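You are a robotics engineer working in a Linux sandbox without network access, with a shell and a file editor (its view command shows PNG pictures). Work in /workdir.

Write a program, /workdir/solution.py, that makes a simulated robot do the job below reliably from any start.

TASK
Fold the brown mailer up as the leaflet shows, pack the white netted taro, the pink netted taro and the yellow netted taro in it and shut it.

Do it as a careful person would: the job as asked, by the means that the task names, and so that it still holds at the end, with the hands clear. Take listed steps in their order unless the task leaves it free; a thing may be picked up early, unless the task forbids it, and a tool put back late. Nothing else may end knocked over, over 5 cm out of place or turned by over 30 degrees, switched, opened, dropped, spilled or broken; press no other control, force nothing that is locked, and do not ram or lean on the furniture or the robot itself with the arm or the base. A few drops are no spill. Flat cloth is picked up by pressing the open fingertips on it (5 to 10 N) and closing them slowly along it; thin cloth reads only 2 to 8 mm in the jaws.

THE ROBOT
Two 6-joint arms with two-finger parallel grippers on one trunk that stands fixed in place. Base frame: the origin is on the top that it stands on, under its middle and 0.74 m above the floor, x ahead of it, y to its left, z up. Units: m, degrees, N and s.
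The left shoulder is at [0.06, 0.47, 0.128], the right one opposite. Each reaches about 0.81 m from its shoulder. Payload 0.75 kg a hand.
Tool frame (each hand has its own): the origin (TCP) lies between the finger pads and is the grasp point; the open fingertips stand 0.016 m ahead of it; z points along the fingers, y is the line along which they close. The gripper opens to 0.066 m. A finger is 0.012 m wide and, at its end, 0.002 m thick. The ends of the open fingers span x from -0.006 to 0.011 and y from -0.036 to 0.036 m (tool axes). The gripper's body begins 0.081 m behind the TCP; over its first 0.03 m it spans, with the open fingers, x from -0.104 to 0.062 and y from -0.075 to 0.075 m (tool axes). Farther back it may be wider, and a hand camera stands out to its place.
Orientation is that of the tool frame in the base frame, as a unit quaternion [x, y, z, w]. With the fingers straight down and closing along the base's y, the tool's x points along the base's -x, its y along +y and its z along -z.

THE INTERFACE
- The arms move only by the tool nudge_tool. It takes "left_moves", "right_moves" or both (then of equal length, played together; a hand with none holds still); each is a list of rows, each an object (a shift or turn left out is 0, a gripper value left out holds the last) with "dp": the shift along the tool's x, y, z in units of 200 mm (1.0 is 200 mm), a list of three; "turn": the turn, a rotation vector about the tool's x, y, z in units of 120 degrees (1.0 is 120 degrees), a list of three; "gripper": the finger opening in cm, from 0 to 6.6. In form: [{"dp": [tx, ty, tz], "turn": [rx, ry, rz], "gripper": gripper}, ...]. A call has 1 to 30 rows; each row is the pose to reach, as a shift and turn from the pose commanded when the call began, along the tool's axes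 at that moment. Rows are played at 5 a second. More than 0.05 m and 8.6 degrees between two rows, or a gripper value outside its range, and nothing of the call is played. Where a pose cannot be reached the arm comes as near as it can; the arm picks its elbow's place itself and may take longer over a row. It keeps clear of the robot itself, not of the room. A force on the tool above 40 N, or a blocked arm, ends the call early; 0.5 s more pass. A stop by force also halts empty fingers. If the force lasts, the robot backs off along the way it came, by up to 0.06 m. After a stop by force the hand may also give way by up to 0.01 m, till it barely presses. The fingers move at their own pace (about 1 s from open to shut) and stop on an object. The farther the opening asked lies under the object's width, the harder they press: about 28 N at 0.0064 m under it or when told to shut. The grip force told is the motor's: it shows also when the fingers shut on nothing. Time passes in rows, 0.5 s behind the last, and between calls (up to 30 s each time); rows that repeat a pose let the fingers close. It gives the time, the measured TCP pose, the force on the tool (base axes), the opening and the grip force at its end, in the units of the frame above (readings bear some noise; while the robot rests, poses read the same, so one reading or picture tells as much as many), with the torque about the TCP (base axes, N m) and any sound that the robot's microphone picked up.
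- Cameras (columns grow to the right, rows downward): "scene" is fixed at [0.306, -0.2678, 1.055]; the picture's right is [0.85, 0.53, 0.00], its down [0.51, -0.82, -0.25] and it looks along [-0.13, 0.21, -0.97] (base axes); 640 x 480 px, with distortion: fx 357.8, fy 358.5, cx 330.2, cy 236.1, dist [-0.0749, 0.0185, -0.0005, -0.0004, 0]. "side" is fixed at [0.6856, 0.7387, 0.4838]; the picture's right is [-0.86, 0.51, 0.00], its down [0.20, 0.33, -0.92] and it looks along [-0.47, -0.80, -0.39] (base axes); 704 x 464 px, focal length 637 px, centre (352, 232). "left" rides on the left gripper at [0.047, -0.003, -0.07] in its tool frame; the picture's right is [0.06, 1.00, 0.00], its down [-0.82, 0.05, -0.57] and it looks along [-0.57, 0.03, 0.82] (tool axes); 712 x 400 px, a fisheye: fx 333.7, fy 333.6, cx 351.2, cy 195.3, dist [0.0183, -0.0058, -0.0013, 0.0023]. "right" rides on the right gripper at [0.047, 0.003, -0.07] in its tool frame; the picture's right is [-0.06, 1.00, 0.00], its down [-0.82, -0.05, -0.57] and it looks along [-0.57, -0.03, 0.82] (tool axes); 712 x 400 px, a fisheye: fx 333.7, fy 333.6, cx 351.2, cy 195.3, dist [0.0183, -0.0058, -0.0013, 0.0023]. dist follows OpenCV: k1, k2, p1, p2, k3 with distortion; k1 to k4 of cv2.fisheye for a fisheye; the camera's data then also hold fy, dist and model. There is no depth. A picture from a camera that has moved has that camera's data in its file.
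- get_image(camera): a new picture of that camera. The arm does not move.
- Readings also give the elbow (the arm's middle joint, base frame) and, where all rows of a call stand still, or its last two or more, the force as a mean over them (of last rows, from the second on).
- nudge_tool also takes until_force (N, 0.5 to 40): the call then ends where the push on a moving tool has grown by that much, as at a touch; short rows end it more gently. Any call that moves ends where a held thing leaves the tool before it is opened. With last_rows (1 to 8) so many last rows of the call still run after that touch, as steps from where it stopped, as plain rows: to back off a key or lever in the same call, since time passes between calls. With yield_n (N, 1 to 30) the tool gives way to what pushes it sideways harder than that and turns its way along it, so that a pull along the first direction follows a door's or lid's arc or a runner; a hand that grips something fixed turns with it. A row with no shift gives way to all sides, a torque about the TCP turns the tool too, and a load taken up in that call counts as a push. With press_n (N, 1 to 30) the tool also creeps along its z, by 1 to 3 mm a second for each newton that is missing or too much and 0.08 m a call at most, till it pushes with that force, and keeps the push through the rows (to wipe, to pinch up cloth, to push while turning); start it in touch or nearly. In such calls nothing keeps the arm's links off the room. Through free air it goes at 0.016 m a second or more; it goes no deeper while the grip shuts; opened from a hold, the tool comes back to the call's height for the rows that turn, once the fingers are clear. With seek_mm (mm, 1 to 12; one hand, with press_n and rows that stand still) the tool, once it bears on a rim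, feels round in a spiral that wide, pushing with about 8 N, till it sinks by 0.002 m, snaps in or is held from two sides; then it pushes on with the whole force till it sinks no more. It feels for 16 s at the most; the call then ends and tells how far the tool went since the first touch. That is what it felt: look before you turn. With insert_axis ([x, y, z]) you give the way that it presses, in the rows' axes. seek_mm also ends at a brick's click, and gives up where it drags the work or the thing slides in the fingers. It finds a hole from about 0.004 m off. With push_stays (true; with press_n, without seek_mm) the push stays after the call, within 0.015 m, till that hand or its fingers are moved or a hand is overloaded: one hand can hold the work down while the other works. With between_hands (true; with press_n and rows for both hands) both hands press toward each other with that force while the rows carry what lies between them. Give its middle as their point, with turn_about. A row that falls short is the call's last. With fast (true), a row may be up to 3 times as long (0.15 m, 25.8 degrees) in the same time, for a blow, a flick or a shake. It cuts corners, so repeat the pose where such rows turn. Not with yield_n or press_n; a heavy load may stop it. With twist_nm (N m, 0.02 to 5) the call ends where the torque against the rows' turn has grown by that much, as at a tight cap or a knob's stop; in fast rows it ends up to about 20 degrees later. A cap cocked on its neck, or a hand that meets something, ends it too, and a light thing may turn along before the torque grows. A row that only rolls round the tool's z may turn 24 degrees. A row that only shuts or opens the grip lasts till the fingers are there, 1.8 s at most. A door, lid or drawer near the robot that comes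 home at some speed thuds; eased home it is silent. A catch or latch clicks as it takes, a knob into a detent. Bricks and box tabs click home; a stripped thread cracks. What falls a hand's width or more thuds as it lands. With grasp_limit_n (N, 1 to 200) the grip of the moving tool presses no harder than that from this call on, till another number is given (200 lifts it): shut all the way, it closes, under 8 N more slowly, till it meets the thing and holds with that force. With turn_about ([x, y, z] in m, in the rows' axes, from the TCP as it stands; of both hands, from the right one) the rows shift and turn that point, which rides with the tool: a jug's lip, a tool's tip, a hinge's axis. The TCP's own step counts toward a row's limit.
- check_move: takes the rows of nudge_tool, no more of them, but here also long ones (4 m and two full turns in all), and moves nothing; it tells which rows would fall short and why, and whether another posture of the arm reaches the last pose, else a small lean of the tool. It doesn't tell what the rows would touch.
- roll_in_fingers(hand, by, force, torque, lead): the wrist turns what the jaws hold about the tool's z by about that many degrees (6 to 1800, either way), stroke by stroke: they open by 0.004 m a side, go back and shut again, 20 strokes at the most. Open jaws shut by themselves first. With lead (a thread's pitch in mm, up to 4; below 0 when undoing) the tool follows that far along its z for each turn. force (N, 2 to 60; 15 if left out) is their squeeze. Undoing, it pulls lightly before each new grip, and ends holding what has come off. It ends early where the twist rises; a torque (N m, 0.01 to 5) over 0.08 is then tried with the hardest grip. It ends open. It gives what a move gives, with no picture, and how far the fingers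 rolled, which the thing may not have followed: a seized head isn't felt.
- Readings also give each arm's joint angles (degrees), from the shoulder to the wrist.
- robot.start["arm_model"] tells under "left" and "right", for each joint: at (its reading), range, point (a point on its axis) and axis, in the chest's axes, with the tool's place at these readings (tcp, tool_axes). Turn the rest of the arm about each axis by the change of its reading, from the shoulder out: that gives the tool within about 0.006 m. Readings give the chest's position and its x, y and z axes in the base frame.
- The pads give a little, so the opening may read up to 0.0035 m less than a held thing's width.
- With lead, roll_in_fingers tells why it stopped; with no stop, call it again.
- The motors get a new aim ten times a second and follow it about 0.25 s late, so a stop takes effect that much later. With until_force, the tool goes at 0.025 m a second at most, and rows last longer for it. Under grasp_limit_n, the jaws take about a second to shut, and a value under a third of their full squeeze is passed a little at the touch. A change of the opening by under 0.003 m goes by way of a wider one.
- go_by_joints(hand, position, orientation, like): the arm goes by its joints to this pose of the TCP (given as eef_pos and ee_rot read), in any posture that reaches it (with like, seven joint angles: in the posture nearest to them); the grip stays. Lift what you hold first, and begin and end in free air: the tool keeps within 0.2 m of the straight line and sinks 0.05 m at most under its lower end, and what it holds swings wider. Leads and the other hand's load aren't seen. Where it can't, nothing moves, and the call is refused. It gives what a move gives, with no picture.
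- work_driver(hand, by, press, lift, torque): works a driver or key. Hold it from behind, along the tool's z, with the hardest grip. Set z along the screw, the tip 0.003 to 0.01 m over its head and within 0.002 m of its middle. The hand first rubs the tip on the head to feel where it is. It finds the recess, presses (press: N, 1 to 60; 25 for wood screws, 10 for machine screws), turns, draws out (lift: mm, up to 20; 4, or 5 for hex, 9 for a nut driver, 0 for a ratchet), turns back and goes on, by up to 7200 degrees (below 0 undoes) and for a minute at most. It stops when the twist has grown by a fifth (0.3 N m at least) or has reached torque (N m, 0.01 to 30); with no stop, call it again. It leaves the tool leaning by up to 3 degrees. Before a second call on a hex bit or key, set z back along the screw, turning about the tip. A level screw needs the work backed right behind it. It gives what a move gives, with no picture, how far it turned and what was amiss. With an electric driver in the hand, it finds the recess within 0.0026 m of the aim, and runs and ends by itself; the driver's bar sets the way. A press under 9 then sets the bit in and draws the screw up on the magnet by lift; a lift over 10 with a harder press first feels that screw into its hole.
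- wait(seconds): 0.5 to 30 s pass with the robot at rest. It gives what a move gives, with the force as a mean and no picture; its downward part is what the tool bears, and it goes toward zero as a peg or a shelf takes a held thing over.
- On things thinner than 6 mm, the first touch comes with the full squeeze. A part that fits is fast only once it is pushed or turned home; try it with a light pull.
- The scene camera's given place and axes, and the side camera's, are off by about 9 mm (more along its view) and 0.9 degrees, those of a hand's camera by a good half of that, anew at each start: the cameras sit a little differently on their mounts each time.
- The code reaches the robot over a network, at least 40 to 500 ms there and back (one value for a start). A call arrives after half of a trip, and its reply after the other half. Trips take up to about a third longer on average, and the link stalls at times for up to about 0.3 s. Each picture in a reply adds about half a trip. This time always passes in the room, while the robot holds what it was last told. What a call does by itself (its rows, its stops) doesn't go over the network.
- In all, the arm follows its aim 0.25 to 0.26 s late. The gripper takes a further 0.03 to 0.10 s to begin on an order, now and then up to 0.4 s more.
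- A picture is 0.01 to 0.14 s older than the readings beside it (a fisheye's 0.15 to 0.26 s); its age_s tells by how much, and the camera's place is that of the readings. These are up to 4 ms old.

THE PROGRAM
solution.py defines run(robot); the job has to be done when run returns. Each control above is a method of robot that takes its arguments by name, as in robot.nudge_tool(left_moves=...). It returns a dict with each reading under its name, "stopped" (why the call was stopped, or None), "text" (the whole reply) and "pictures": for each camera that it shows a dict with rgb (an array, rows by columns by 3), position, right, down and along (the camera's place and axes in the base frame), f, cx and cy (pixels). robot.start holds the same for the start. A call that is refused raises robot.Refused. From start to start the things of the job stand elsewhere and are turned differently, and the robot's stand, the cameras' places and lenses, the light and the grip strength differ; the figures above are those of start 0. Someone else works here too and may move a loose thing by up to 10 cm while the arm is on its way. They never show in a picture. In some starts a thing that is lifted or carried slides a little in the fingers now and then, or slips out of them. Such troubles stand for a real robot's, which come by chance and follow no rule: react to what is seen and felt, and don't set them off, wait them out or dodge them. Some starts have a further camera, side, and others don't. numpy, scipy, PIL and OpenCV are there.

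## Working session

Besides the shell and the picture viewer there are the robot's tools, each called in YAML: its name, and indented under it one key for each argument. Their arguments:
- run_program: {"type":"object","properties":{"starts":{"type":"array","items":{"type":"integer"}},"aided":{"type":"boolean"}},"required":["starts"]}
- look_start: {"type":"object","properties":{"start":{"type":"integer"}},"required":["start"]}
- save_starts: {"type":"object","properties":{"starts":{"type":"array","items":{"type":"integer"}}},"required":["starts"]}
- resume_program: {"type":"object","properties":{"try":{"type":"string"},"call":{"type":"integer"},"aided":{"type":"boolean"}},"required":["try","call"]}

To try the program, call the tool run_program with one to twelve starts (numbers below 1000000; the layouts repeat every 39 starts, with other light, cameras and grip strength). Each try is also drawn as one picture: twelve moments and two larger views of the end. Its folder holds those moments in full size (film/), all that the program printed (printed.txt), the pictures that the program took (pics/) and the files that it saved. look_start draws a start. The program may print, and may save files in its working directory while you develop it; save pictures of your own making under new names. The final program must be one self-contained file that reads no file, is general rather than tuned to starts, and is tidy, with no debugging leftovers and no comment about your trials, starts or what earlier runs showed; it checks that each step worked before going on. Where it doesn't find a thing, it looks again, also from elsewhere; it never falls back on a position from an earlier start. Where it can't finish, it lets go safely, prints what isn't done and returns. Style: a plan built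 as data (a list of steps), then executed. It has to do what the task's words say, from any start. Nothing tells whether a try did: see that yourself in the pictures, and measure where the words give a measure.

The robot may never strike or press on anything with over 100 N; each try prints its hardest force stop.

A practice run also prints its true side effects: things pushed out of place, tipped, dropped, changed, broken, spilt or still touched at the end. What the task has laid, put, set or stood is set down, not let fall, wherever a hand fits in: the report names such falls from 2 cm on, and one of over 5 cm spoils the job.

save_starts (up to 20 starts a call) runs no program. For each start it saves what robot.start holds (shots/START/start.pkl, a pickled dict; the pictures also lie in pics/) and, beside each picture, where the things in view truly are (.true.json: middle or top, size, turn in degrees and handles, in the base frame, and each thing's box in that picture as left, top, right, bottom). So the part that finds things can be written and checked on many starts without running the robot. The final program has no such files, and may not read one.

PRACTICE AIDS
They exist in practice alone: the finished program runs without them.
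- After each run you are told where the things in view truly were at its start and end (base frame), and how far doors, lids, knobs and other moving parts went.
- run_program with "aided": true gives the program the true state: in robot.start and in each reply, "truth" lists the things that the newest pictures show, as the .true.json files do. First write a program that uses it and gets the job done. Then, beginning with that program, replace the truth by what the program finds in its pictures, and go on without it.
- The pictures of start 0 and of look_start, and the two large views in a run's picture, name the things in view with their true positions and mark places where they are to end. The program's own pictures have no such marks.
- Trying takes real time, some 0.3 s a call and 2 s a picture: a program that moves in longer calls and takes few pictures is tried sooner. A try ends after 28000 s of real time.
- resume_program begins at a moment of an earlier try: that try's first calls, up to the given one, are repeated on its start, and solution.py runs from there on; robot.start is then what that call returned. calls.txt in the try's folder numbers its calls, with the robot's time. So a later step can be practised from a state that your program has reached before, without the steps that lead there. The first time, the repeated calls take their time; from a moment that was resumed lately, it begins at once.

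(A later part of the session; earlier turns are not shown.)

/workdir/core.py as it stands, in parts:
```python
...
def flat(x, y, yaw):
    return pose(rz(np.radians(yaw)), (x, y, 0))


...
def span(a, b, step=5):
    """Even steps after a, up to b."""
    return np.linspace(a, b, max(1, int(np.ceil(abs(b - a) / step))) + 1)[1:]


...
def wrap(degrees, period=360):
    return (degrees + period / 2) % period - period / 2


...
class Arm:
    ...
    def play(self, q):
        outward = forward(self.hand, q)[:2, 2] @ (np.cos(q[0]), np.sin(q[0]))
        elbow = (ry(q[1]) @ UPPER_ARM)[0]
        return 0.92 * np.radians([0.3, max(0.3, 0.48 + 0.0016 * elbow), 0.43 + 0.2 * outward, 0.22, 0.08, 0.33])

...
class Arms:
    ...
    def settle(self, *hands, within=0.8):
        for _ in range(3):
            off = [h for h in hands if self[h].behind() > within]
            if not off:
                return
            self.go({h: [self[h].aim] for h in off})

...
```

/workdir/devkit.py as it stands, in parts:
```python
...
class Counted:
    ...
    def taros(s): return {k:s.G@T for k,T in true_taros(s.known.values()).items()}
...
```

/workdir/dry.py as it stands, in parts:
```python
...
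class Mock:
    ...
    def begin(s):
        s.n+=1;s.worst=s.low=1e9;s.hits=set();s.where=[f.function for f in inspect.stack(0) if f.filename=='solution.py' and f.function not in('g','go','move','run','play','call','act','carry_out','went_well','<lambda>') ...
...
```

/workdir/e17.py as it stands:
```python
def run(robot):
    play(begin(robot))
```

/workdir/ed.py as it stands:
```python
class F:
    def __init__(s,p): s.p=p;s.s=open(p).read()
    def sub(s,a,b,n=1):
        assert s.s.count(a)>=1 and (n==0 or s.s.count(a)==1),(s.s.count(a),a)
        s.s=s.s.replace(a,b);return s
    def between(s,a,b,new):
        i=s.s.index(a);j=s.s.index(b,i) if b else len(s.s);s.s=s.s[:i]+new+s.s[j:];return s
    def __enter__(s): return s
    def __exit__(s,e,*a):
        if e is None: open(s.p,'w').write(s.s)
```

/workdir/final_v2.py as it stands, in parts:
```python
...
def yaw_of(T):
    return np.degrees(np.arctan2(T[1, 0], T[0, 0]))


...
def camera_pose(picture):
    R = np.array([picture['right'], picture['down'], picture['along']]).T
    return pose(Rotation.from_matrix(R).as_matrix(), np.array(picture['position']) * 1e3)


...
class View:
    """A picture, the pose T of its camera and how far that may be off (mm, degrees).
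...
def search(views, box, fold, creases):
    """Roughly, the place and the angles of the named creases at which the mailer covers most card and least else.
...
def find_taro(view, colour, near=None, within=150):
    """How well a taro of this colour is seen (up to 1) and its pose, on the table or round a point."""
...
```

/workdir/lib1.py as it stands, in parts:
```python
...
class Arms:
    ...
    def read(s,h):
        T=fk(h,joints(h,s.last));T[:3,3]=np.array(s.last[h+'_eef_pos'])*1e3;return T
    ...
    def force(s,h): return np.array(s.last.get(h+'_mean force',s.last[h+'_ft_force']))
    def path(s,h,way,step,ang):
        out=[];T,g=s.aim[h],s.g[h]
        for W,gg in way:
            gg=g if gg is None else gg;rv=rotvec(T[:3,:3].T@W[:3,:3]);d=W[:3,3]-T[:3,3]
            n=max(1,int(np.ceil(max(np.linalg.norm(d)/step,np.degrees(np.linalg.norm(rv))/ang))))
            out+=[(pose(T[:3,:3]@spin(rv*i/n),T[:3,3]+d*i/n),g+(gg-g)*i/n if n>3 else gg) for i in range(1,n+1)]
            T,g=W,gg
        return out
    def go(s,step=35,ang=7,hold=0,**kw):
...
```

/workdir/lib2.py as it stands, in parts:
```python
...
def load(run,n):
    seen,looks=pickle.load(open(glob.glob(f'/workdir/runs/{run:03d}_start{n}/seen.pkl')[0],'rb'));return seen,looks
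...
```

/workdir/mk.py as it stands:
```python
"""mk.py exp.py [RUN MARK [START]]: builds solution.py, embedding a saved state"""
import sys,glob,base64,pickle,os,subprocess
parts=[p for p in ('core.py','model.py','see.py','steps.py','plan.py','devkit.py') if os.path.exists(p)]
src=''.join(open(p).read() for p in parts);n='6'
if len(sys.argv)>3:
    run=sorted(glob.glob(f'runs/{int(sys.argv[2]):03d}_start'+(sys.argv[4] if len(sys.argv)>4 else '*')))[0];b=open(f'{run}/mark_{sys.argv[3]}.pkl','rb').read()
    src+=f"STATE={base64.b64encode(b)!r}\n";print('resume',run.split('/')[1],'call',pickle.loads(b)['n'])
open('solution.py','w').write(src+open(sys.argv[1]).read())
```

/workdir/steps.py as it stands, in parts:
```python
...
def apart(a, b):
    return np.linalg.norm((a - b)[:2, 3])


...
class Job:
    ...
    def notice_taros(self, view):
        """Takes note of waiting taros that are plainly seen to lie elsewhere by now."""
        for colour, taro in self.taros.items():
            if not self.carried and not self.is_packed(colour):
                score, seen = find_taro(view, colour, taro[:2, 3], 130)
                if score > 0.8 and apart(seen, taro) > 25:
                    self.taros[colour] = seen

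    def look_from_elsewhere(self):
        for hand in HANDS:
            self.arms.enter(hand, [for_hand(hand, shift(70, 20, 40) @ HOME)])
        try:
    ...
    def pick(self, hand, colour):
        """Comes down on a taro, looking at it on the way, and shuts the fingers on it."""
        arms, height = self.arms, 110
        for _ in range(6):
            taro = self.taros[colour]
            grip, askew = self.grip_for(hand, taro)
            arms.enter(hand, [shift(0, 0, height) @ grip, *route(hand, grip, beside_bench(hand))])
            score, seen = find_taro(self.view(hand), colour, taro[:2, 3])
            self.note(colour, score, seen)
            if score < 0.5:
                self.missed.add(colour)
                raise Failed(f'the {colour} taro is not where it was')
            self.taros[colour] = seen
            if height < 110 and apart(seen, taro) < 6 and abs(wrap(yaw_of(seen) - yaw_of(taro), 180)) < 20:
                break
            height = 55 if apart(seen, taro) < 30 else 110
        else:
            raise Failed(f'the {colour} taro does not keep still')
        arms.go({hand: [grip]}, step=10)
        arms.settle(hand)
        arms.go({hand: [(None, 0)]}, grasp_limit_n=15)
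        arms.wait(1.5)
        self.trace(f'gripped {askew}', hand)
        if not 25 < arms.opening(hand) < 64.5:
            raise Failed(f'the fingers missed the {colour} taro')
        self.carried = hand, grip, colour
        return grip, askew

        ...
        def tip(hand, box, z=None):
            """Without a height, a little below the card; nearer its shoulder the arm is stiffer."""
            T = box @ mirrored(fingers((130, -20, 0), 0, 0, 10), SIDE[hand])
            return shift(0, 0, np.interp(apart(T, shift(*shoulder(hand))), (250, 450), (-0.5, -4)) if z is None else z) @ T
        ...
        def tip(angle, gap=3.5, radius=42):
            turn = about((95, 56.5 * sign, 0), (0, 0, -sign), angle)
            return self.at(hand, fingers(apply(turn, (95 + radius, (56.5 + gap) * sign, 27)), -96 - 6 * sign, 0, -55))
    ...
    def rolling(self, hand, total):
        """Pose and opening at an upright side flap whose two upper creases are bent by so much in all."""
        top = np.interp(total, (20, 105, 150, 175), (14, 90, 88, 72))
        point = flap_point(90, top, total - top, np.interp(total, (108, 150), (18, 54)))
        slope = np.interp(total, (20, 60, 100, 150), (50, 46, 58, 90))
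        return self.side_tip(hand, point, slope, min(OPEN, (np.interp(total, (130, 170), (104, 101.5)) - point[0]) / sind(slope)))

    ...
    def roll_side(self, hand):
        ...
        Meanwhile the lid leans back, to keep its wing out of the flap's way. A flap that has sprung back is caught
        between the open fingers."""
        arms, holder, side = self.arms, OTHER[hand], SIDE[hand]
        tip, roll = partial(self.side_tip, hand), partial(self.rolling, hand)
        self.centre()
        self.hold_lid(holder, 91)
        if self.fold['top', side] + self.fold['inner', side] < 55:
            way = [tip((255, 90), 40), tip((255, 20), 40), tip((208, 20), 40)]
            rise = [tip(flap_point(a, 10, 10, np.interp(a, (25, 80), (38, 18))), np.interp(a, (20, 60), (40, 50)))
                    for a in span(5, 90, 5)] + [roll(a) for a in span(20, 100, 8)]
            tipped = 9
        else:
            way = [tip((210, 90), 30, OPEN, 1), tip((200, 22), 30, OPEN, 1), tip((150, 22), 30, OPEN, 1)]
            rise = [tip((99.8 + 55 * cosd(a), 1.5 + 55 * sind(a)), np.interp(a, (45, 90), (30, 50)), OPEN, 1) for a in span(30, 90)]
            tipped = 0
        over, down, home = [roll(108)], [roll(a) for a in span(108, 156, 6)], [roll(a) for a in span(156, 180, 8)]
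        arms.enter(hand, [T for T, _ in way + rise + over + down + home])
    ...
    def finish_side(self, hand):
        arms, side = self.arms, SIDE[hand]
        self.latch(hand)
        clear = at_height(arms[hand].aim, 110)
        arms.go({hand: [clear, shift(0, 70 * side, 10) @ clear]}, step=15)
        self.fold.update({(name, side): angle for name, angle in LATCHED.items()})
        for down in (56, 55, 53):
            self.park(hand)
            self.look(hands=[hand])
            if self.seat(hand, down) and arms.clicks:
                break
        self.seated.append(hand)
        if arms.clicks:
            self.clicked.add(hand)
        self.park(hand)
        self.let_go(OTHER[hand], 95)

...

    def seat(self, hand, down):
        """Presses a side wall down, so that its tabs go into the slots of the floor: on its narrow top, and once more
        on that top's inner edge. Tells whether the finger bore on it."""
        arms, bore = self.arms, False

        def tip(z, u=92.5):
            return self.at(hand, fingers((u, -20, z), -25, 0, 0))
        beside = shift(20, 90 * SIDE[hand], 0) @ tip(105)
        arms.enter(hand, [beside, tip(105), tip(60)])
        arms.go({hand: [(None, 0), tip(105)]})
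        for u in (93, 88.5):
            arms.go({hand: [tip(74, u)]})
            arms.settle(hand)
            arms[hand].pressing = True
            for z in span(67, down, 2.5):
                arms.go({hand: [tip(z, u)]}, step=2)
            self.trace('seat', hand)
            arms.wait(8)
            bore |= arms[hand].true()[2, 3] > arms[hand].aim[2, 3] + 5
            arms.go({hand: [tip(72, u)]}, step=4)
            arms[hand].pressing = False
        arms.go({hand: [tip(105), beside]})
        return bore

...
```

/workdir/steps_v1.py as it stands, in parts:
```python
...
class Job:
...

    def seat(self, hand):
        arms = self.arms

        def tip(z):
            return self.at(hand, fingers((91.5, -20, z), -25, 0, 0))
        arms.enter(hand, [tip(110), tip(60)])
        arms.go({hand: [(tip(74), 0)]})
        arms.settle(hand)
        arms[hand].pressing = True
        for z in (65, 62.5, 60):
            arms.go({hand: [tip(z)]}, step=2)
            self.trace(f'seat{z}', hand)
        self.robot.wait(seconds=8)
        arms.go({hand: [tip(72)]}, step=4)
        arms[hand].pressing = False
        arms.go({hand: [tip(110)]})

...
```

View /workdir/v/a.png

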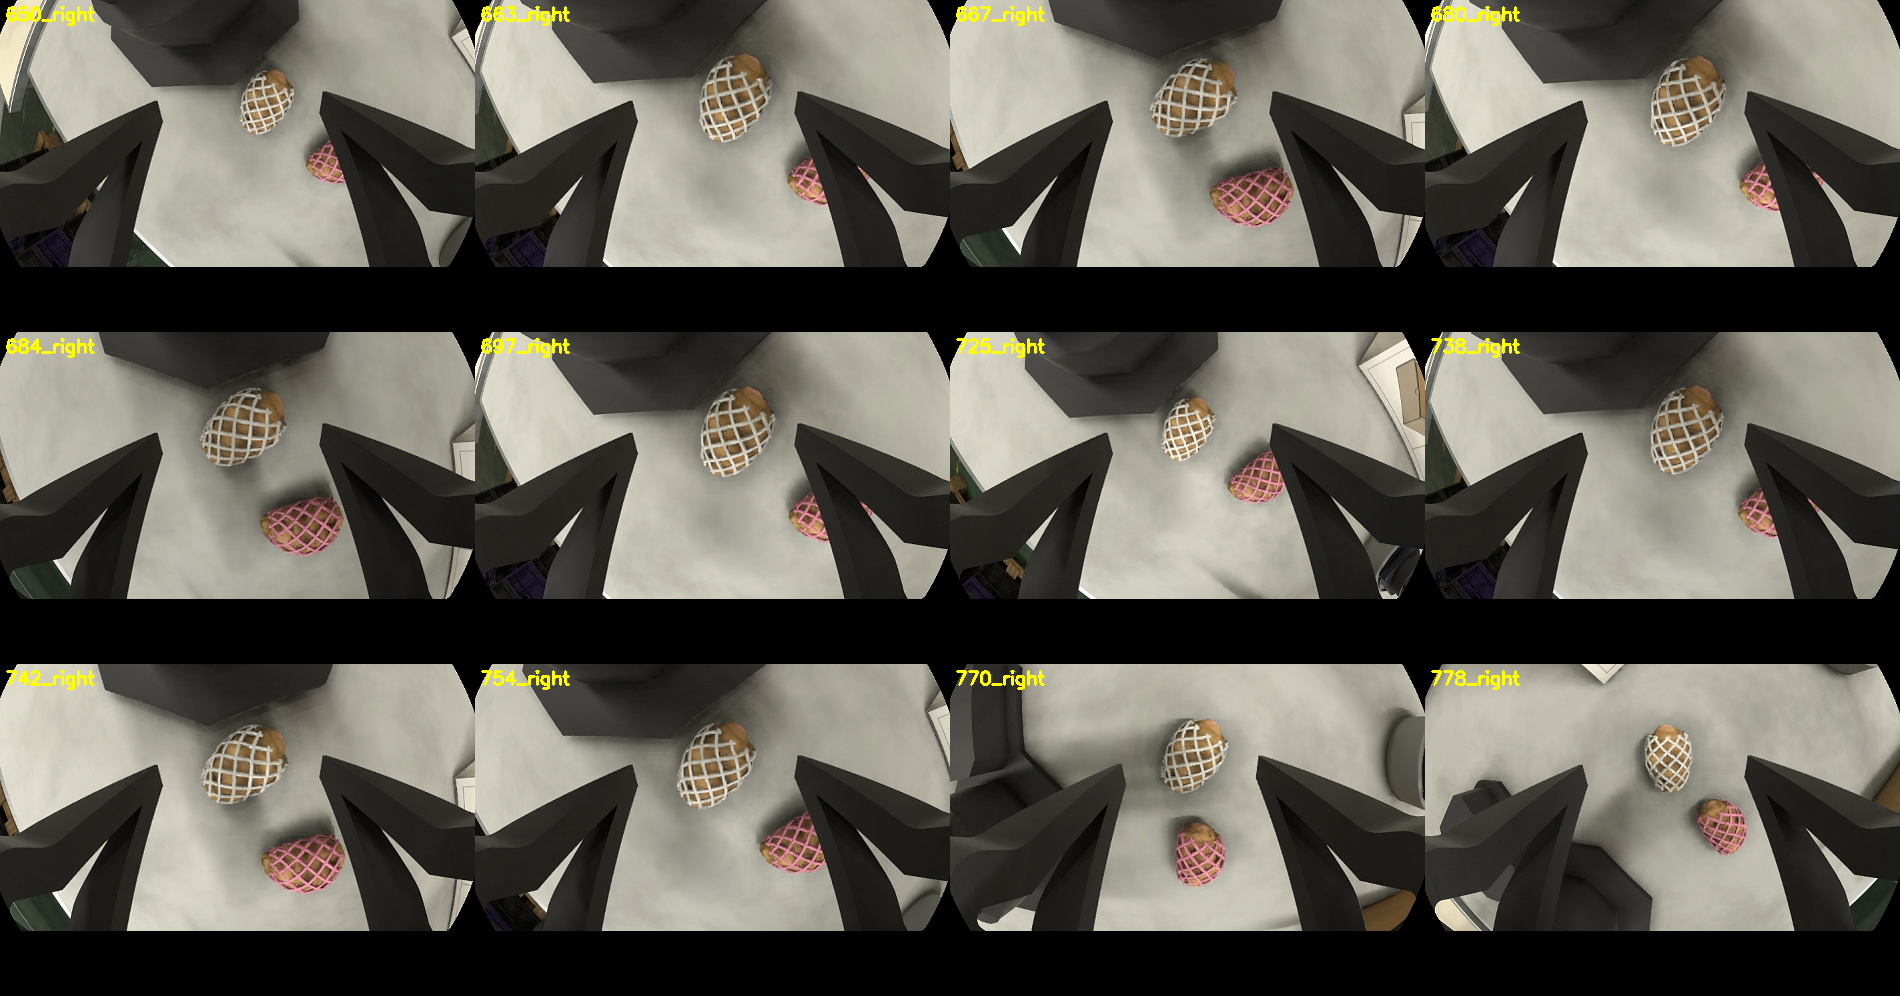

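```bash
cd /workdir && cat > t49.py <<'EOF'
import glob,re
rows=[]
for f in sorted(glob.glob('runs/05[0-7]_*/log.txt')):
    st={};cur=None;run,s=f.split('/')[1].split('_start')
    for l in open(f):
        if l.startswith('=='):
            m=re.search(r'roll over the (\w+)',l)
            if m: sg='-' if m[1]=='right' else '+';cur=[int(s)%39,sg,run,s];rows.append(cur)
            elif 'lock' not in l: cur=None
        st.update({k:int(v) for k,v in re.findall(r'(?<![!\w])(\w+[+-])=(-?\d+)',l)})
        if cur is not None and l.startswith(('[top','[dwelt','[opened','[seat')):
            F=re.search(r'F\(\S+ \S+ (\S+)\)',l);d=re.search(r'd\((\S+)',l)
            if d: cur.append(f"{l[1:3]} {st.get('t'+sg)}/{st.get('i'+sg)}"+(f" F{F[1]} d{d[1]}" if l[1] in 'st' else ''))
        if l.startswith('END'):
            E=eval(l[4:l.index('}')+1])
            for r in rows[-2:]:
                if r[2:4]==[run,s]: r.append(f"END {E['t'+r[1]]}")
for r in sorted(rows,key=lambda r:r[:2]):
    if r[-1].startswith('END') and int(r[-1][4:])<90: print(*r[:4],'|',' | '.join(r[4:][-9:]))
print(len(rows))
EOF
python t49.py; cat > t50.py <<'EOF'
import json,cv2,numpy as np
g={};exec(open('final_v2.py').read(),g);globals().update({k:v for k,v in g.items() if not k.startswith('__')})
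for n in (650,663,667,680,684,697,725,738,742,754):
    p=f'runs/060_start38982/pics/{n}_right';d=json.load(open(p+'.json'));d['rgb']=cv2.imread(p+'.png')[...,::-1]
    s,T=find_taro(View(d,camera_pose(d)),'white',(91,-335));print(n,round(s,2),T[:2,3],round(yaw_of(T)))
EOF
OMP_NUM_THREADS=1 python t50.py
```

```text
3 - 057 3 | to 97/12 F4 d1 | dw 97/58 | op 82/98 | se 85/94 F19 d4 | se 89/90 F18 d7 | END 89
4 + 052 43 | to None/None F16 d2 | to 34/None F-0 d-2 | dw 34/None | to 34/None F1 d-1 | dw 34/None | to 38/None F0 d-0 | dw 38/None | END 38
10 - 057 10 | to 1/0 F14 d17 | to 83/35 F3 d-2 | dw 83/69 | op 78/102 | se 78/99 F16 d6 | se 83/99 F17 d7 | END 85
13 - 052 52 | to 98/12 F5 d2 | dw 98/62 | op 78/99 | se 89/91 F16 d3 | END 88
14 + 052 53 | to None/None F0 d1 | dw None/None | to 98/9 F4 d-5 | dw 98/60 | op 79/101 | se 89/91 F14 d1 | END 88
16 - 057 16 | to 83/31 F2 d1 | dw 89/69 | op 80/100 | se 84/96 F16 d1 | se 84/96 F14 d2 | END 84
20 + 052 59 | to 97/8 F2 d-3 | dw 97/58 | op 79/101 | se 89/91 F15 d-1 | END 88
20 - 052 59 | to 92/16 F2 d-1 | dw 98/57 | op 79/101 | se 79/101 F3 d-5 | END 80
23 + 053 62 | to 97/8 F2 d-1 | dw 97/56 | op 82/96 | se 87/92 F18 d-1 | END 88
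26 + 053 65 | to None/None F0 d-24 | dw None/None | to 98/14 F6 d-0 | dw 98/58 | op 80/101 | se 84/96 F17 d-3 | END 84
26 - 053 65 | to 93/3 F26 d25 | to 94/10 F0 d1 | dw 98/57 | op 78/99 | se 90/90 F15 d1 | END 88
27 + 053 66 | to 93/8 F-0 d-1 | dw 99/54 | op 80/101 | se 86/95 F16 d-1 | END 86
28 - 053 67 | to 90/20 F2 d3 | dw 96/61 | op 80/99 | se 88/91 F16 d-0 | END 88
30 - 057 108 | to 98/14 F5 d4 | dw 98/59 | op 79/99 | se 88/93 F17 d1 | se 88/93 F13 d1 | END 89
31 + 053 70 | to 97/8 F1 d-1 | dw 97/56 | op 84/97 | se 88/91 F16 d-1 | END 89
31 - 053 70 | to 98/11 F5 d2 | dw 98/60 | op 81/99 | se 88/92 F14 d-1 | END 88
34 - 057 112 | to 88/27 F4 d-0 | dw 92/64 | op 79/101 | se 89/92 F16 d-0 | se 89/92 F14 d-0 | END 87
48
650 0.81 [ 119. -343.] 24
663 0.76 [ 119. -339.] 60
667 0.81 [ 111. -343.] 30
680 0.74 [ 117. -339.] 72
684 0.79 [ 111. -343.] 30
697 0.74 [ 119. -339.] 60
725 0.82 [ 117. -349.] 24
738 0.76 [ 119. -339.] 60
742 0.8 [ 111. -343.] 30
754 0.77 [ 109. -345.] 24
```

```bash
cd /workdir && cp steps.py steps_v8.py && cat > /tmp/p.py <<'EOF'
import sys;sys.path.insert(0,'/workdir')
from ed import F
with F('steps.py') as f:
    f.sub("np.interp(total, (108, 150), (18, 54))","np.interp(total, (108, 150), (12, 54))")
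    f.sub("np.interp(a, (25, 80), (38, 18))","np.interp(a, (25, 80), (38, 12))")
    f.sub("        for down in (56, 55, 53):\n","        for _ in range(3):\n")
    f.sub("self.seat(hand, down) and","self.seat(hand) and")
    f.sub("def seat(self, hand, down):","def seat(self, hand):")
    f.sub("""            for z in span(67, down, 2.5):
                arms.go({hand: [tip(z, u)]}, step=2)
""","""            for z in span(67, 50, 2.5):
                if arms.force(hand)[2] < 21:
                    arms.go({hand: [tip(z, u)]}, step=2)
""")
    f.sub('''        """Comes down on a taro, looking at it on the way, and shuts the fingers on it."""
        arms, height = self.arms, 110
        for _ in range(6):''','''        """Comes down on a taro, looking at it on the way, and shuts the fingers on it. Looks that keep differing a
        little are met halfway."""
        arms, height = self.arms, 110
        for looks in range(6):''')
    f.sub("""            self.taros[colour] = seen
            if height < 110 and apart(seen, taro) < 6 and abs(wrap(yaw_of(seen) - yaw_of(taro), 180)) < 20:
                break
            height = 55 if apart(seen, taro) < 30 else 110
""","""            off, turn = apart(seen, taro), wrap(yaw_of(seen) - yaw_of(taro), 180)
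            self.taros[colour] = flat(*(seen + taro)[:2, 3] / 2, yaw_of(taro) + turn / 2) if looks > 1 and off < 15 else seen
            if height < 110 and off < max(6, 3 + looks) and abs(turn) < max(20, 9 * looks):
                break
            height = 55 if off < 30 else 110
""")
EOF
python /tmp/p.py && cat > e28.py <<'EOF'
def run(robot):
    play(begin(robot),last=19)
EOF
python mk.py e17.py && OMP_NUM_THREADS=1 timeout 400 python dry.py 21 2>&1 | tail -16; python mk.py e28.py
```

```text
jump 46 raise_front>enter>jump right [  2. -30.  40.  35.  81. -93.] [  23.   20.    1. -119.  -77.  109.]
!! 47 raise_front>send apart 463 low -40 
!! 48 raise_front>send apart 464 low -37 
!! 49 raise_front>grip_card>send apart 466 low -28 
!! 50 raise_front>send apart 435 low -18 
jump 57 raise_front>let_go>park>jump_home>jump right [   2.  -30.   40. -145.  -81.   87.] [  2. -30.  40.  35.  81. -93.]
!! 67 set_front>overfold>send apart 297 low 7 {('right', 'back')}
jump 83 raise_back>pinch_flat_ear>enter>jump left [ -2. -30.  40. -35.  81.  93.] [-62.  -6.  77.   2. -58.  85.]
jump 108 raise_back>let_go>park>jump_home>jump left [ -2. -30.  40. 145. -81. -87.] [ -2. -30.  40. -35.  81.  93.]
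jump 458 fold_wing>enter>jump right [  2. -30.  40.  35.  81. -93.] [ 40. -32.  66.  89.  44.  65.]
!! 506 shut>send apart 208 low 177 {('right', 'tuck')}
!! 519 shut>send apart 73 low 134 {('right', 'tuck')}
!! 520 shut>send apart 59 low 136 {('right', 'tuck')}
!! 521 shut>hold_lid_down>send apart 53 low 123 {('right', 'lid'), ('right', 'tuck')}
dry ok 530 calls 1152 s
```

```bash
cd /workdir && python mk.py e17.py
```

```text
(no output)
```

run_program:
  starts: [16,10,112,156034,481475,38982]
  aided: true

```text
start 16: the program ran to its end; ended at 1619 s after 983 calls; force stops 0; side effects: none; picture: runs/061_start16/film.png
truly, at the start (base frame, m): brown mailer middle [0.17, -0.066, 0.002], turned 78.0 degrees; white netted taro middle [0.219, -0.407, 0.017], turned 147.0 degrees; brown mailer inside top [0.166, -0.065, 0.003], turned 78.0 degrees; pink netted taro middle [0.005, -0.288, 0.017], turned 165.0 degrees; yellow netted taro middle [0.016, 0.196, 0.018], turned -164.0 degrees; brown mailer left front ear middle [0.23, -0.201, 0.002], turned to -0.0 degrees (shut 90.0, open 0.0); brown mailer left inner wall middle [0.129, -0.261, 0.002], turned to 0.0 degrees (shut 90.0, open 0.0); brown mailer left wall top middle [0.136, -0.227, 0.002], turned to 0.0 degrees (shut 90.0, open 0.0); brown mailer left outer wall middle [0.143, -0.193, 0.002], turned to -0.0 degrees (shut 90.0, open 0.0)
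truly, at the end (base frame, m): brown mailer middle [0.245, -0.003, 0.002], turned 89.0 degrees; white netted taro middle [0.25, -0.059, 0.02], turned 166.0 degrees; pink netted taro middle [0.228, 0.001, 0.02], turned 171.0 degrees; yellow netted taro middle [0.256, 0.048, 0.021], turned -172.0 degrees; brown mailer left wall top middle [0.243, -0.098, 0.065], turned to 87.6 degrees (shut 90.0, open 0.0); brown mailer right wall top middle [0.247, 0.093, 0.064], turned to 93.8 degrees (shut 90.0, open 0.0); brown mailer left outer wall middle [0.242, -0.101, 0.033], turned to 89.6 degrees (shut 90.0, open 0.0); brown mailer left front ear middle [0.277, -0.098, 0.034], turned to 89.5 degrees (shut 90.0, open 0.0); brown mailer right outer wall middle [0.247, 0.096, 0.033], turned to 89.6 degrees (shut 90.0, open 0.0); brown mailer left inner wall middle [0.243, -0.094, 0.034], turned to 91.8 degrees (shut 90.0, open 0.0); brown mailer left lid wing middle [0.242, -0.09, 0.039], turned to 89.1 degrees (shut 90.0, open 0.0); brown mailer left back ear middle [0.212, -0.097, 0.031], turned to 89.5 degrees (shut 90.0, open 0.0); brown mailer right front ear middle [0.281, 0.092, 0.034], turned to 89.5 degrees (shut 90.0, open 0.0); brown mailer right back ear middle [0.216, 0.093, 0.031], turned to 89.5 degrees (shut 90.0, open 0.0); brown mailer right inner wall middle [0.247, 0.089, 0.033], turned to 85.5 degrees (shut 90.0, open 0.0); brown mailer right lid wing middle [0.246, 0.085, 0.039], turned to 89.0 degrees (shut 90.0, open 0.0)
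truly, parts that move: brown mailer left front ear turns from 90 (shut) to 0 (open) degrees: -0 at the start, -22.8 to 140.3 on the way, 89.5 at the end; brown mailer left inner wall turns from 90 (shut) to 0 (open) degrees: 0 at the start, 0 to 109.8 on the way, 91.8 at the end; brown mailer left wall top turns from 90 (shut) to 0 (open) degrees: 0 at the start, 0 to 99.9 on the way, 87.6 at the end; brown mailer left outer wall turns from 90 (shut) to 0 (open) degrees: -0 at the start, -0 to 90.4 on the way, 89.6 at the end; brown mailer right inner wall turns from 90 (shut) to 0 (open) degrees: 0 at the start, 0 to 101 on the way, 85.5 at the end; brown mailer right wall top turns from 90 (shut) to 0 (open) degrees: 0 at the start, 0 to 99.2 on the way, 93.8 at the end; brown mailer right outer wall turns from 90 (shut) to 0 (open) degrees: -0 at the start, -0 to 90.4 on the way, 89.6 at the end; brown mailer right back ear turns from 90 (shut) to 0 (open) degrees: 0 at the start, -33.3 to 142.1 on the way, 89.5 at the end

start 10: the program ran to its end; ended at 1605 s after 955 calls; force stops 0; side effects: none; picture: runs/061_start10/film.png
truly, at the start (base frame, m): brown mailer middle [0.277, 0.01, 0.002], turned 118.0 degrees; white netted taro middle [0.263, -0.3, 0.017], turned 152.0 degrees; brown mailer inside top [0.274, 0.008, 0.003], turned 118.0 degrees; pink netted taro middle [0.023, -0.166, 0.017], turned 149.0 degrees; yellow netted taro middle [0.077, 0.286, 0.018], turned -137.0 degrees; brown mailer front wall middle [0.355, 0.051, 0.002], turned to 0.0 degrees (shut 90.0, open 0.0); brown mailer right front ear middle [0.297, 0.157, 0.002], turned to -0.0 degrees (shut 90.0, open 0.0); brown mailer right outer wall middle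 [0.216, 0.125, 0.002], turned to -0.0 degrees (shut 90.0, open 0.0); brown mailer left front ear middle [0.41, -0.055, 0.002], turned to -0.0 degrees (shut 90.0, open 0.0); brown mailer left wall top middle [0.354, -0.135, 0.002], turned to 0.0 degrees (shut 90.0, open 0.0); brown mailer left outer wall middle [0.338, -0.105, 0.002], turned to -0.0 degrees (shut 90.0, open 0.0); brown mailer left inner wall middle [0.37, -0.166, 0.002], turned to 0.0 degrees (shut 90.0, open 0.0); brown mailer left back ear middle [0.257, -0.136, 0.002], turned to 0.0 degrees (shut 90.0, open 0.0); brown mailer right wall top middle [0.2, 0.156, 0.002], turned to 0.0 degrees (shut 90.0, open 0.0); brown mailer back wall middle [0.199, -0.031, 0.002], turned to -0.0 degrees (shut 90.0, open 0.0); brown mailer right inner wall middle [0.184, 0.186, 0.002], turned to 0.0 degrees (shut 90.0, open 0.0)
truly, at the end (base frame, m): brown mailer middle [0.243, 0.005, 0.002], turned 87.0 degrees; white netted taro middle [0.252, -0.055, 0.02], turned 171.0 degrees; brown mailer inside top [0.239, 0.005, 0.003], turned 87.0 degrees; pink netted taro middle [0.225, 0.006, 0.02], turned 173.0 degrees; yellow netted taro middle [0.254, 0.063, 0.021], turned -178.0 degrees; brown mailer right wall top middle [0.248, 0.1, 0.064], turned to 92.5 degrees (shut 90.0, open 0.0); brown mailer left wall top middle [0.237, -0.09, 0.065], turned to 90.7 degrees (shut 90.0, open 0.0); brown mailer right outer wall middle [0.248, 0.103, 0.033], turned to 89.6 degrees (shut 90.0, open 0.0); brown mailer right back ear middle [0.217, 0.101, 0.031], turned to 89.5 degrees (shut 90.0, open 0.0); brown mailer left outer wall middle [0.237, -0.094, 0.033], turned to 89.6 degrees (shut 90.0, open 0.0); brown mailer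 left front ear middle [0.271, -0.092, 0.034], turned to 89.5 degrees (shut 90.0, open 0.0); brown mailer right inner wall middle [0.248, 0.096, 0.033], turned to 86.8 degrees (shut 90.0, open 0.0); brown mailer right front ear middle [0.282, 0.098, 0.034], turned to 89.5 degrees (shut 90.0, open 0.0); brown mailer right lid wing middle [0.247, 0.091, 0.039], turned to 90.6 degrees (shut 90.0, open 0.0); brown mailer left inner wall middle [0.238, -0.087, 0.033], turned to 88.6 degrees (shut 90.0, open 0.0); brown mailer left lid wing middle [0.237, -0.082, 0.039], turned to 90.5 degrees (shut 90.0, open 0.0)
truly, parts that move: brown mailer front wall turns from 90 (shut) to 0 (open) degrees: 0 at the start, 0 to 145.8 on the way, 85 at the end; brown mailer right front ear turns from 90 (shut) to 0 (open) degrees: -0 at the start, -21.5 to 137.1 on the way, 89.5 at the end; brown mailer right outer wall turns from 90 (shut) to 0 (open) degrees: -0 at the start, -0 to 90.4 on the way, 89.6 at the end; brown mailer left front ear turns from 90 (shut) to 0 (open) degrees: -0 at the start, -21.5 to 142.7 on the way, 89.5 at the end; brown mailer left wall top turns from 90 (shut) to 0 (open) degrees: 0 at the start, 0 to 99.1 on the way, 90.7 at the end; brown mailer left outer wall turns from 90 (shut) to 0 (open) degrees: -0 at the start, -0 to 90.4 on the way, 89.6 at the end; brown mailer left inner wall turns from 90 (shut) to 0 (open) degrees: 0 at the start, 0 to 99.2 on the way, 88.6 at the end; brown mailer left back ear turns from 90 (shut) to 0 (open) degrees: 0 at the start, -28.7 to 142.4 on the way, 89.5 at the end

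start 112: the program ran to its end; ended at 1352 s after 972 calls; force stops 0; side effects: none; picture: runs/061_start112/film.png
truly, at the start (base frame, m): brown mailer middle [0.223, 0.039, 0.002], turned 76.0 degrees; white netted taro middle [0.156, -0.322, 0.017], turned 163.0 degrees; brown mailer inside top [0.219, 0.04, 0.003], turned 76.0 degrees; pink netted taro middle [0.163, -0.226, 0.017], turned 164.0 degrees; yellow netted taro middle [0.097, 0.325, 0.018], turned -146.0 degrees; brown mailer right front ear middle [0.336, 0.134, 0.002], turned to -0.0 degrees (shut 90.0, open 0.0); brown mailer left front ear middle [0.277, -0.099, 0.002], turned to -0.0 degrees (shut 90.0, open 0.0); brown mailer front wall middle [0.308, 0.017, 0.002], turned to 0.0 degrees (shut 90.0, open 0.0); brown mailer right outer wall middle [0.255, 0.165, 0.002], turned to -0.0 degrees (shut 90.0, open 0.0); brown mailer right wall top middle [0.264, 0.199, 0.002], turned to 0.0 degrees (shut 90.0, open 0.0); brown mailer left wall top middle [0.182, -0.121, 0.002], turned to 0.0 degrees (shut 90.0, open 0.0); brown mailer left outer wall middle [0.191, -0.087, 0.002], turned to -0.0 degrees (shut 90.0, open 0.0); brown mailer left inner wall middle [0.173, -0.154, 0.002], turned to 0.0 degrees (shut 90.0, open 0.0); brown mailer right inner wall middle [0.272, 0.232, 0.002], turned to 0.0 degrees (shut 90.0, open 0.0); brown mailer right back ear middle [0.169, 0.177, 0.002], turned to 0.0 degrees (shut 90.0, open 0.0); brown mailer back wall middle [0.137, 0.061, 0.002], turned to -0.0 degrees (shut 90.0, open 0.0)
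truly, at the end (base frame, m): brown mailer middle [0.231, 0.0, 0.002], turned 89.0 degrees; white netted taro middle [0.235, -0.052, 0.02], turned 171.0 degrees; brown mailer inside top [0.227, 0.0, 0.003], turned 89.0 degrees; pink netted taro middle [0.215, 0.001, 0.02], turned 175.0 degrees; yellow netted taro middle [0.235, 0.06, 0.021], turned -174.0 degrees; brown mailer right wall top middle [0.233, 0.095, 0.064], turned to 93.0 degrees (shut 90.0, open 0.0); brown mailer left wall top middle [0.229, -0.095, 0.064], turned to 92.6 degrees (shut 90.0, open 0.0); brown mailer right outer wall middle [0.233, 0.098, 0.033], turned to 89.6 degrees (shut 90.0, open 0.0); brown mailer right front ear middle [0.267, 0.094, 0.034], turned to 89.5 degrees (shut 90.0, open 0.0); brown mailer left outer wall middle [0.229, -0.099, 0.033], turned to 89.6 degrees (shut 90.0, open 0.0); brown mailer left front ear middle [0.263, -0.096, 0.034], turned to 89.5 degrees (shut 90.0, open 0.0); brown mailer right inner wall middle [0.233, 0.091, 0.033], turned to 86.4 degrees (shut 90.0, open 0.0); brown mailer right back ear middle [0.202, 0.095, 0.031], turned to 89.5 degrees (shut 90.0, open 0.0); brown mailer right lid wing middle [0.232, 0.086, 0.039], turned to 92.4 degrees (shut 90.0, open 0.0); brown mailer left inner wall middle [0.229, -0.092, 0.033], turned to 86.8 degrees (shut 90.0, open 0.0); brown mailer left lid wing middle [0.228, -0.088, 0.039], turned to 89.2 degrees (shut 90.0, open 0.0)
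truly, parts that move: brown mailer right front ear turns from 90 (shut) to 0 (open) degrees: -0 at the start, -20.2 to 138.6 on the way, 89.5 at the end; brown mailer left front ear turns from 90 (shut) to 0 (open) degrees: -0 at the start, -20.2 to 141.1 on the way, 89.5 at the end; brown mailer front wall turns from 90 (shut) to 0 (open) degrees: 0 at the start, 0 to 145.3 on the way, 84.8 at the end; brown mailer right outer wall turns from 90 (shut) to 0 (open) degrees: -0 at the start, -0 to 90.4 on the way, 89.6 at the end; brown mailer right wall top turns from 90 (shut) to 0 (open) degrees: 0 at the start, 0 to 98.2 on the way, 93 at the end; brown mailer left wall top turns from 90 (shut) to 0 (open) degrees: 0 at the start, 0 to 99.1 on the way, 92.6 at the end; brown mailer left outer wall turns from 90 (shut) to 0 (open) degrees: -0 at the start, -0 to 90.7 on the way, 89.6 at the end; brown mailer left inner wall turns from 90 (shut) to 0 (open) degrees: 0 at the start, 0 to 109.4 on the way, 86.8 at the end

start 156034: the program ran to its end; ended at 1831 s after 1021 calls; force stops 0; side effects: none; picture: runs/061_start156034/film.png
truly, at the start (base frame, m): brown mailer middle [0.223, 0.039, 0.002], turned 76.0 degrees; white netted taro middle [0.156, -0.322, 0.017], turned 163.0 degrees; brown mailer inside top [0.219, 0.04, 0.003], turned 76.0 degrees; pink netted taro middle [0.163, -0.226, 0.017], turned 164.0 degrees; yellow netted taro middle [0.097, 0.325, 0.018], turned -146.0 degrees; brown mailer right front ear middle [0.336, 0.134, 0.002], turned to -0.0 degrees (shut 90.0, open 0.0); brown mailer left front ear middle [0.277, -0.099, 0.002], turned to -0.0 degrees (shut 90.0, open 0.0); brown mailer right outer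 wall middle [0.255, 0.165, 0.002], turned to -0.0 degrees (shut 90.0, open 0.0); brown mailer right wall top middle [0.264, 0.199, 0.002], turned to 0.0 degrees (shut 90.0, open 0.0); brown mailer front wall middle [0.308, 0.017, 0.002], turned to 0.0 degrees (shut 90.0, open 0.0); brown mailer right inner wall middle [0.272, 0.232, 0.002], turned to 0.0 degrees (shut 90.0, open 0.0); brown mailer left wall top middle [0.182, -0.121, 0.002], turned to 0.0 degrees (shut 90.0, open 0.0); brown mailer left outer wall middle [0.191, -0.087, 0.002], turned to -0.0 degrees (shut 90.0, open 0.0); brown mailer left inner wall middle [0.173, -0.154, 0.002], turned to 0.0 degrees (shut 90.0, open 0.0); brown mailer right back ear middle [0.169, 0.177, 0.002], turned to 0.0 degrees (shut 90.0, open 0.0); brown mailer back wall middle [0.137, 0.061, 0.002], turned to -0.0 degrees (shut 90.0, open 0.0)
truly, at the end (base frame, m): brown mailer middle [0.247, 0.006, 0.002], turned 84.0 degrees; white netted taro middle [0.246, -0.048, 0.02], turned 166.0 degrees; brown mailer inside top [0.243, 0.006, 0.003], turned 84.0 degrees; pink netted taro middle [0.233, 0.013, 0.02], turned 157.0 degrees; yellow netted taro middle [0.264, 0.056, 0.021], turned 177.0 degrees; brown mailer right wall top middle [0.258, 0.101, 0.065], turned to 91.0 degrees (shut 90.0, open 0.0); brown mailer left wall top middle [0.237, -0.089, 0.064], turned to 91.9 degrees (shut 90.0, open 0.0); brown mailer right outer wall middle [0.259, 0.104, 0.033], turned to 89.6 degrees (shut 90.0, open 0.0); brown mailer right back ear middle [0.228, 0.104, 0.031], turned to 89.5 degrees (shut 90.0, open 0.0); brown mailer right inner wall middle [0.258, 0.097, 0.033], turned to 88.4 degrees (shut 90.0, open 0.0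); brown mailer right lid wing middle [0.256, 0.091, 0.039], turned to 94.3 degrees (shut 90.0, open 0.0); brown mailer right front ear middle [0.292, 0.097, 0.034], turned to 89.5 degrees (shut 90.0, open 0.0); brown mailer left front ear middle [0.271, -0.092, 0.034], turned to 89.5 degrees (shut 90.0, open 0.0); brown mailer left outer wall middle [0.236, -0.092, 0.033], turned to 89.6 degrees (shut 90.0, open 0.0); brown mailer left inner wall middle [0.237, -0.085, 0.033], turned to 87.4 degrees (shut 90.0, open 0.0); brown mailer left lid wing middle [0.237, -0.081, 0.039], turned to 89.0 degrees (shut 90.0, open 0.0)
truly, parts that move: brown mailer right front ear turns from 90 (shut) to 0 (open) degrees: -0 at the start, -20.3 to 136.8 on the way, 89.5 at the end; brown mailer left front ear turns from 90 (shut) to 0 (open) degrees: -0 at the start, -20.3 to 135.2 on the way, 89.5 at the end; brown mailer right outer wall turns from 90 (shut) to 0 (open) degrees: -0 at the start, -0.1 to 90.4 on the way, 89.6 at the end; brown mailer right wall top turns from 90 (shut) to 0 (open) degrees: 0 at the start, 0 to 97.5 on the way, 91 at the end; brown mailer front wall turns from 90 (shut) to 0 (open) degrees: 0 at the start, 0 to 145.3 on the way, 84.6 at the end; brown mailer right inner wall turns from 90 (shut) to 0 (open) degrees: 0 at the start, -0.1 to 109.6 on the way, 88.4 at the end; brown mailer left wall top turns from 90 (shut) to 0 (open) degrees: 0 at the start, 0 to 99.6 on the way, 91.9 at the end; brown mailer left outer wall turns from 90 (shut) to 0 (open) degrees: -0 at the start, -0.1 to 90.5 on the way, 89.6 at the end

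start 481475: the program ran to its end; ended at 1648 s after 999 calls; force stops 0; side effects: none; picture: runs/061_start481475/film.png
truly, at the start (base frame, m): brown mailer middle [0.244, 0.045, 0.002], turned 72.0 degrees; white netted taro middle [0.295, -0.163, 0.017], turned 161.0 degrees; brown mailer inside top [0.24, 0.046, 0.003], turned 72.0 degrees; pink netted taro middle [0.09, -0.256, 0.017], turned 177.0 degrees; yellow netted taro middle [0.181, 0.272, 0.018], turned -159.0 degrees; brown mailer left front ear middle [0.29, -0.096, 0.002], turned to -0.0 degrees (shut 90.0, open 0.0); brown mailer right front ear middle [0.364, 0.132, 0.002], turned to -0.0 degrees (shut 90.0, open 0.0); brown mailer right outer wall middle [0.284, 0.168, 0.002], turned to -0.0 degrees (shut 90.0, open 0.0); brown mailer front wall middle [0.328, 0.018, 0.002], turned to 0.0 degrees (shut 90.0, open 0.0); brown mailer right wall top middle [0.295, 0.202, 0.002], turned to 0.0 degrees (shut 90.0, open 0.0); brown mailer left outer wall middle [0.204, -0.079, 0.002], turned to -0.0 degrees (shut 90.0, open 0.0); brown mailer left wall top middle [0.194, -0.112, 0.002], turned to 0.0 degrees (shut 90.0, open 0.0); brown mailer right inner wall middle [0.305, 0.234, 0.002], turned to 0.0 degrees (shut 90.0, open 0.0); brown mailer left inner wall middle [0.183, -0.145, 0.002], turned to 0.0 degrees (shut 90.0, open 0.0); brown mailer right back ear middle [0.199, 0.185, 0.002], turned to 0.0 degrees (shut 90.0, open 0.0); brown mailer back wall middle [0.16, 0.072, 0.002], turned to -0.0 degrees (shut 90.0, open 0.0)
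truly, at the end (base frame, m): brown mailer middle [0.242, 0.005, 0.002], turned 87.0 degrees; white netted taro middle [0.245, -0.049, 0.02], turned 169.0 degrees; brown mailer inside top [0.238, 0.005, 0.003], turned 87.0 degrees; pink netted taro middle [0.225, 0.006, 0.02], turned 165.0 degrees; yellow netted taro middle [0.252, 0.056, 0.021], turned 180.0 degrees; brown mailer right wall top middle [0.247, 0.1, 0.064], turned to 92.7 degrees (shut 90.0, open 0.0); brown mailer left wall top middle [0.236, -0.09, 0.064], turned to 92.4 degrees (shut 90.0, open 0.0); brown mailer right outer wall middle [0.247, 0.103, 0.033], turned to 89.6 degrees (shut 90.0, open 0.0); brown mailer right back ear middle [0.216, 0.102, 0.031], turned to 89.5 degrees (shut 90.0, open 0.0); brown mailer left outer wall middle [0.236, -0.094, 0.033], turned to 89.6 degrees (shut 90.0, open 0.0); brown mailer left front ear middle [0.27, -0.092, 0.034], turned to 89.5 degrees (shut 90.0, open 0.0); brown mailer right inner wall middle [0.247, 0.096, 0.033], turned to 86.6 degrees (shut 90.0, open 0.0); brown mailer right lid wing middle [0.246, 0.092, 0.039], turned to 89.0 degrees (shut 90.0, open 0.0); brown mailer right front ear middle [0.281, 0.098, 0.034], turned to 89.5 degrees (shut 90.0, open 0.0); brown mailer left inner wall middle [0.236, -0.086, 0.033], turned to 86.9 degrees (shut 90.0, open 0.0); brown mailer left lid wing middle [0.236, -0.082, 0.039], turned to 89.4 degrees (shut 90.0, open 0.0)
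truly, parts that move: brown mailer left front ear turns from 90 (shut) to 0 (open) degrees: -0 at the start, -17.8 to 137.5 on the way, 89.5 at the end; brown mailer right front ear turns from 90 (shut) to 0 (open) degrees: -0 at the start, -17.8 to 138.3 on the way, 89.5 at the end; brown mailer right outer wall turns from 90 (shut) to 0 (open) degrees: -0 at the start, -0 to 90.5 on the way, 89.6 at the end; brown mailer front wall turns from 90 (shut) to 0 (open) degrees: 0 at the start, 0 to 144.4 on the way, 84.7 at the end; brown mailer right wall top turns from 90 (shut) to 0 (open) degrees: 0 at the start, 0 to 98.8 on the way, 92.7 at the end; brown mailer left outer wall turns from 90 (shut) to 0 (open) degrees: -0 at the start, -0 to 90.4 on the way, 89.6 at the end; brown mailer left wall top turns from 90 (shut) to 0 (open) degrees: 0 at the start, 0 to 98.5 on the way, 92.4 at the end; brown mailer right inner wall turns from 90 (shut) to 0 (open) degrees: 0 at the start, -0.1 to 109.1 on the way, 86.6 at the end

start 38982: the program ran to its end; ended at 1731 s after 996 calls; force stops 0; side effects: none; picture: runs/061_start38982/film.png
truly, at the start (base frame, m): brown mailer middle [0.186, 0.02, 0.002], turned 73.0 degrees; white netted taro middle [0.091, -0.335, 0.017], turned -163.0 degrees; brown mailer inside top [0.182, 0.022, 0.003], turned 73.0 degrees; pink netted taro middle [0.225, -0.211, 0.017], turned 158.0 degrees; yellow netted taro middle [0.272, 0.297, 0.018], turned 177.0 degrees; brown mailer right front ear middle [0.305, 0.109, 0.002], turned to -0.0 degrees (shut 90.0, open 0.0); brown mailer front wall middle [0.27, -0.006, 0.002], turned to 0.0 degrees (shut 90.0, open 0.0); brown mailer right outer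 wall middle [0.225, 0.145, 0.002], turned to -0.0 degrees (shut 90.0, open 0.0); brown mailer right wall top middle [0.235, 0.178, 0.002], turned to 0.0 degrees (shut 90.0, open 0.0); brown mailer left front ear middle [0.233, -0.12, 0.002], turned to -0.0 degrees (shut 90.0, open 0.0); brown mailer right inner wall middle [0.246, 0.21, 0.002], turned to 0.0 degrees (shut 90.0, open 0.0); brown mailer right back ear middle [0.139, 0.161, 0.002], turned to 0.0 degrees (shut 90.0, open 0.0); brown mailer back wall middle [0.102, 0.047, 0.002], turned to -0.0 degrees (shut 90.0, open 0.0); brown mailer left outer wall middle [0.147, -0.104, 0.002], turned to -0.0 degrees (shut 90.0, open 0.0); brown mailer left inner wall middle [0.126, -0.17, 0.002], turned to 0.0 degrees (shut 90.0, open 0.0); brown mailer left wall top middle [0.137, -0.137, 0.002], turned to 0.0 degrees (shut 90.0, open 0.0)
truly, at the end (base frame, m): brown mailer middle [0.251, -0.007, 0.002], turned 85.0 degrees; white netted taro middle [0.257, -0.061, 0.02], turned 169.0 degrees; brown mailer inside top [0.247, -0.006, 0.003], turned 85.0 degrees; pink netted taro middle [0.237, -0.006, 0.02], turned 164.0 degrees; yellow netted taro middle [0.264, 0.05, 0.021], turned 178.0 degrees; brown mailer left wall top middle [0.243, -0.101, 0.064], turned to 93.6 degrees (shut 90.0, open 0.0); brown mailer right wall top middle [0.258, 0.088, 0.064], turned to 93.8 degrees (shut 90.0, open 0.0); brown mailer left outer wall middle [0.243, -0.105, 0.033], turned to 89.6 degrees (shut 90.0, open 0.0); brown mailer left front ear middle [0.277, -0.104, 0.033], turned to 89.5 degrees (shut 90.0, open 0.0); brown mailer right outer wall middle [0.259, 0.092, 0.033], turned to 89.6 degrees (shut 90.0, open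 0.0); brown mailer left inner wall middle [0.243, -0.098, 0.033], turned to 85.8 degrees (shut 90.0, open 0.0); brown mailer right back ear middle [0.228, 0.091, 0.031], turned to 89.5 degrees (shut 90.0, open 0.0); brown mailer left back ear middle [0.212, -0.099, 0.031], turned to 89.5 degrees (shut 90.0, open 0.0); brown mailer right inner wall middle [0.258, 0.085, 0.033], turned to 85.6 degrees (shut 90.0, open 0.0); brown mailer right front ear middle [0.292, 0.086, 0.033], turned to 89.5 degrees (shut 90.0, open 0.0); brown mailer right lid wing middle [0.257, 0.079, 0.039], turned to 94.3 degrees (shut 90.0, open 0.0)
truly, parts that move: brown mailer right front ear turns from 90 (shut) to 0 (open) degrees: -0 at the start, -20.4 to 136.3 on the way, 89.5 at the end; brown mailer front wall turns from 90 (shut) to 0 (open) degrees: 0 at the start, 0 to 145.4 on the way, 85.8 at the end; brown mailer right outer wall turns from 90 (shut) to 0 (open) degrees: -0 at the start, -0 to 90.4 on the way, 89.6 at the end; brown mailer right wall top turns from 90 (shut) to 0 (open) degrees: 0 at the start, 0 to 98.9 on the way, 93.8 at the end; brown mailer left front ear turns from 90 (shut) to 0 (open) degrees: -0 at the start, -20.4 to 142.6 on the way, 89.5 at the end; brown mailer right inner wall turns from 90 (shut) to 0 (open) degrees: 0 at the start, -0.1 to 109.3 on the way, 85.6 at the end; brown mailer right back ear turns from 90 (shut) to 0 (open) degrees: 0 at the start, -32.7 to 138.2 on the way, 89.5 at the end; brown mailer back wall turns from 90 (shut) to 0 (open) degrees: -0 at the start, -0.6 to 148.5 on the way, 91.2 at the end
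```

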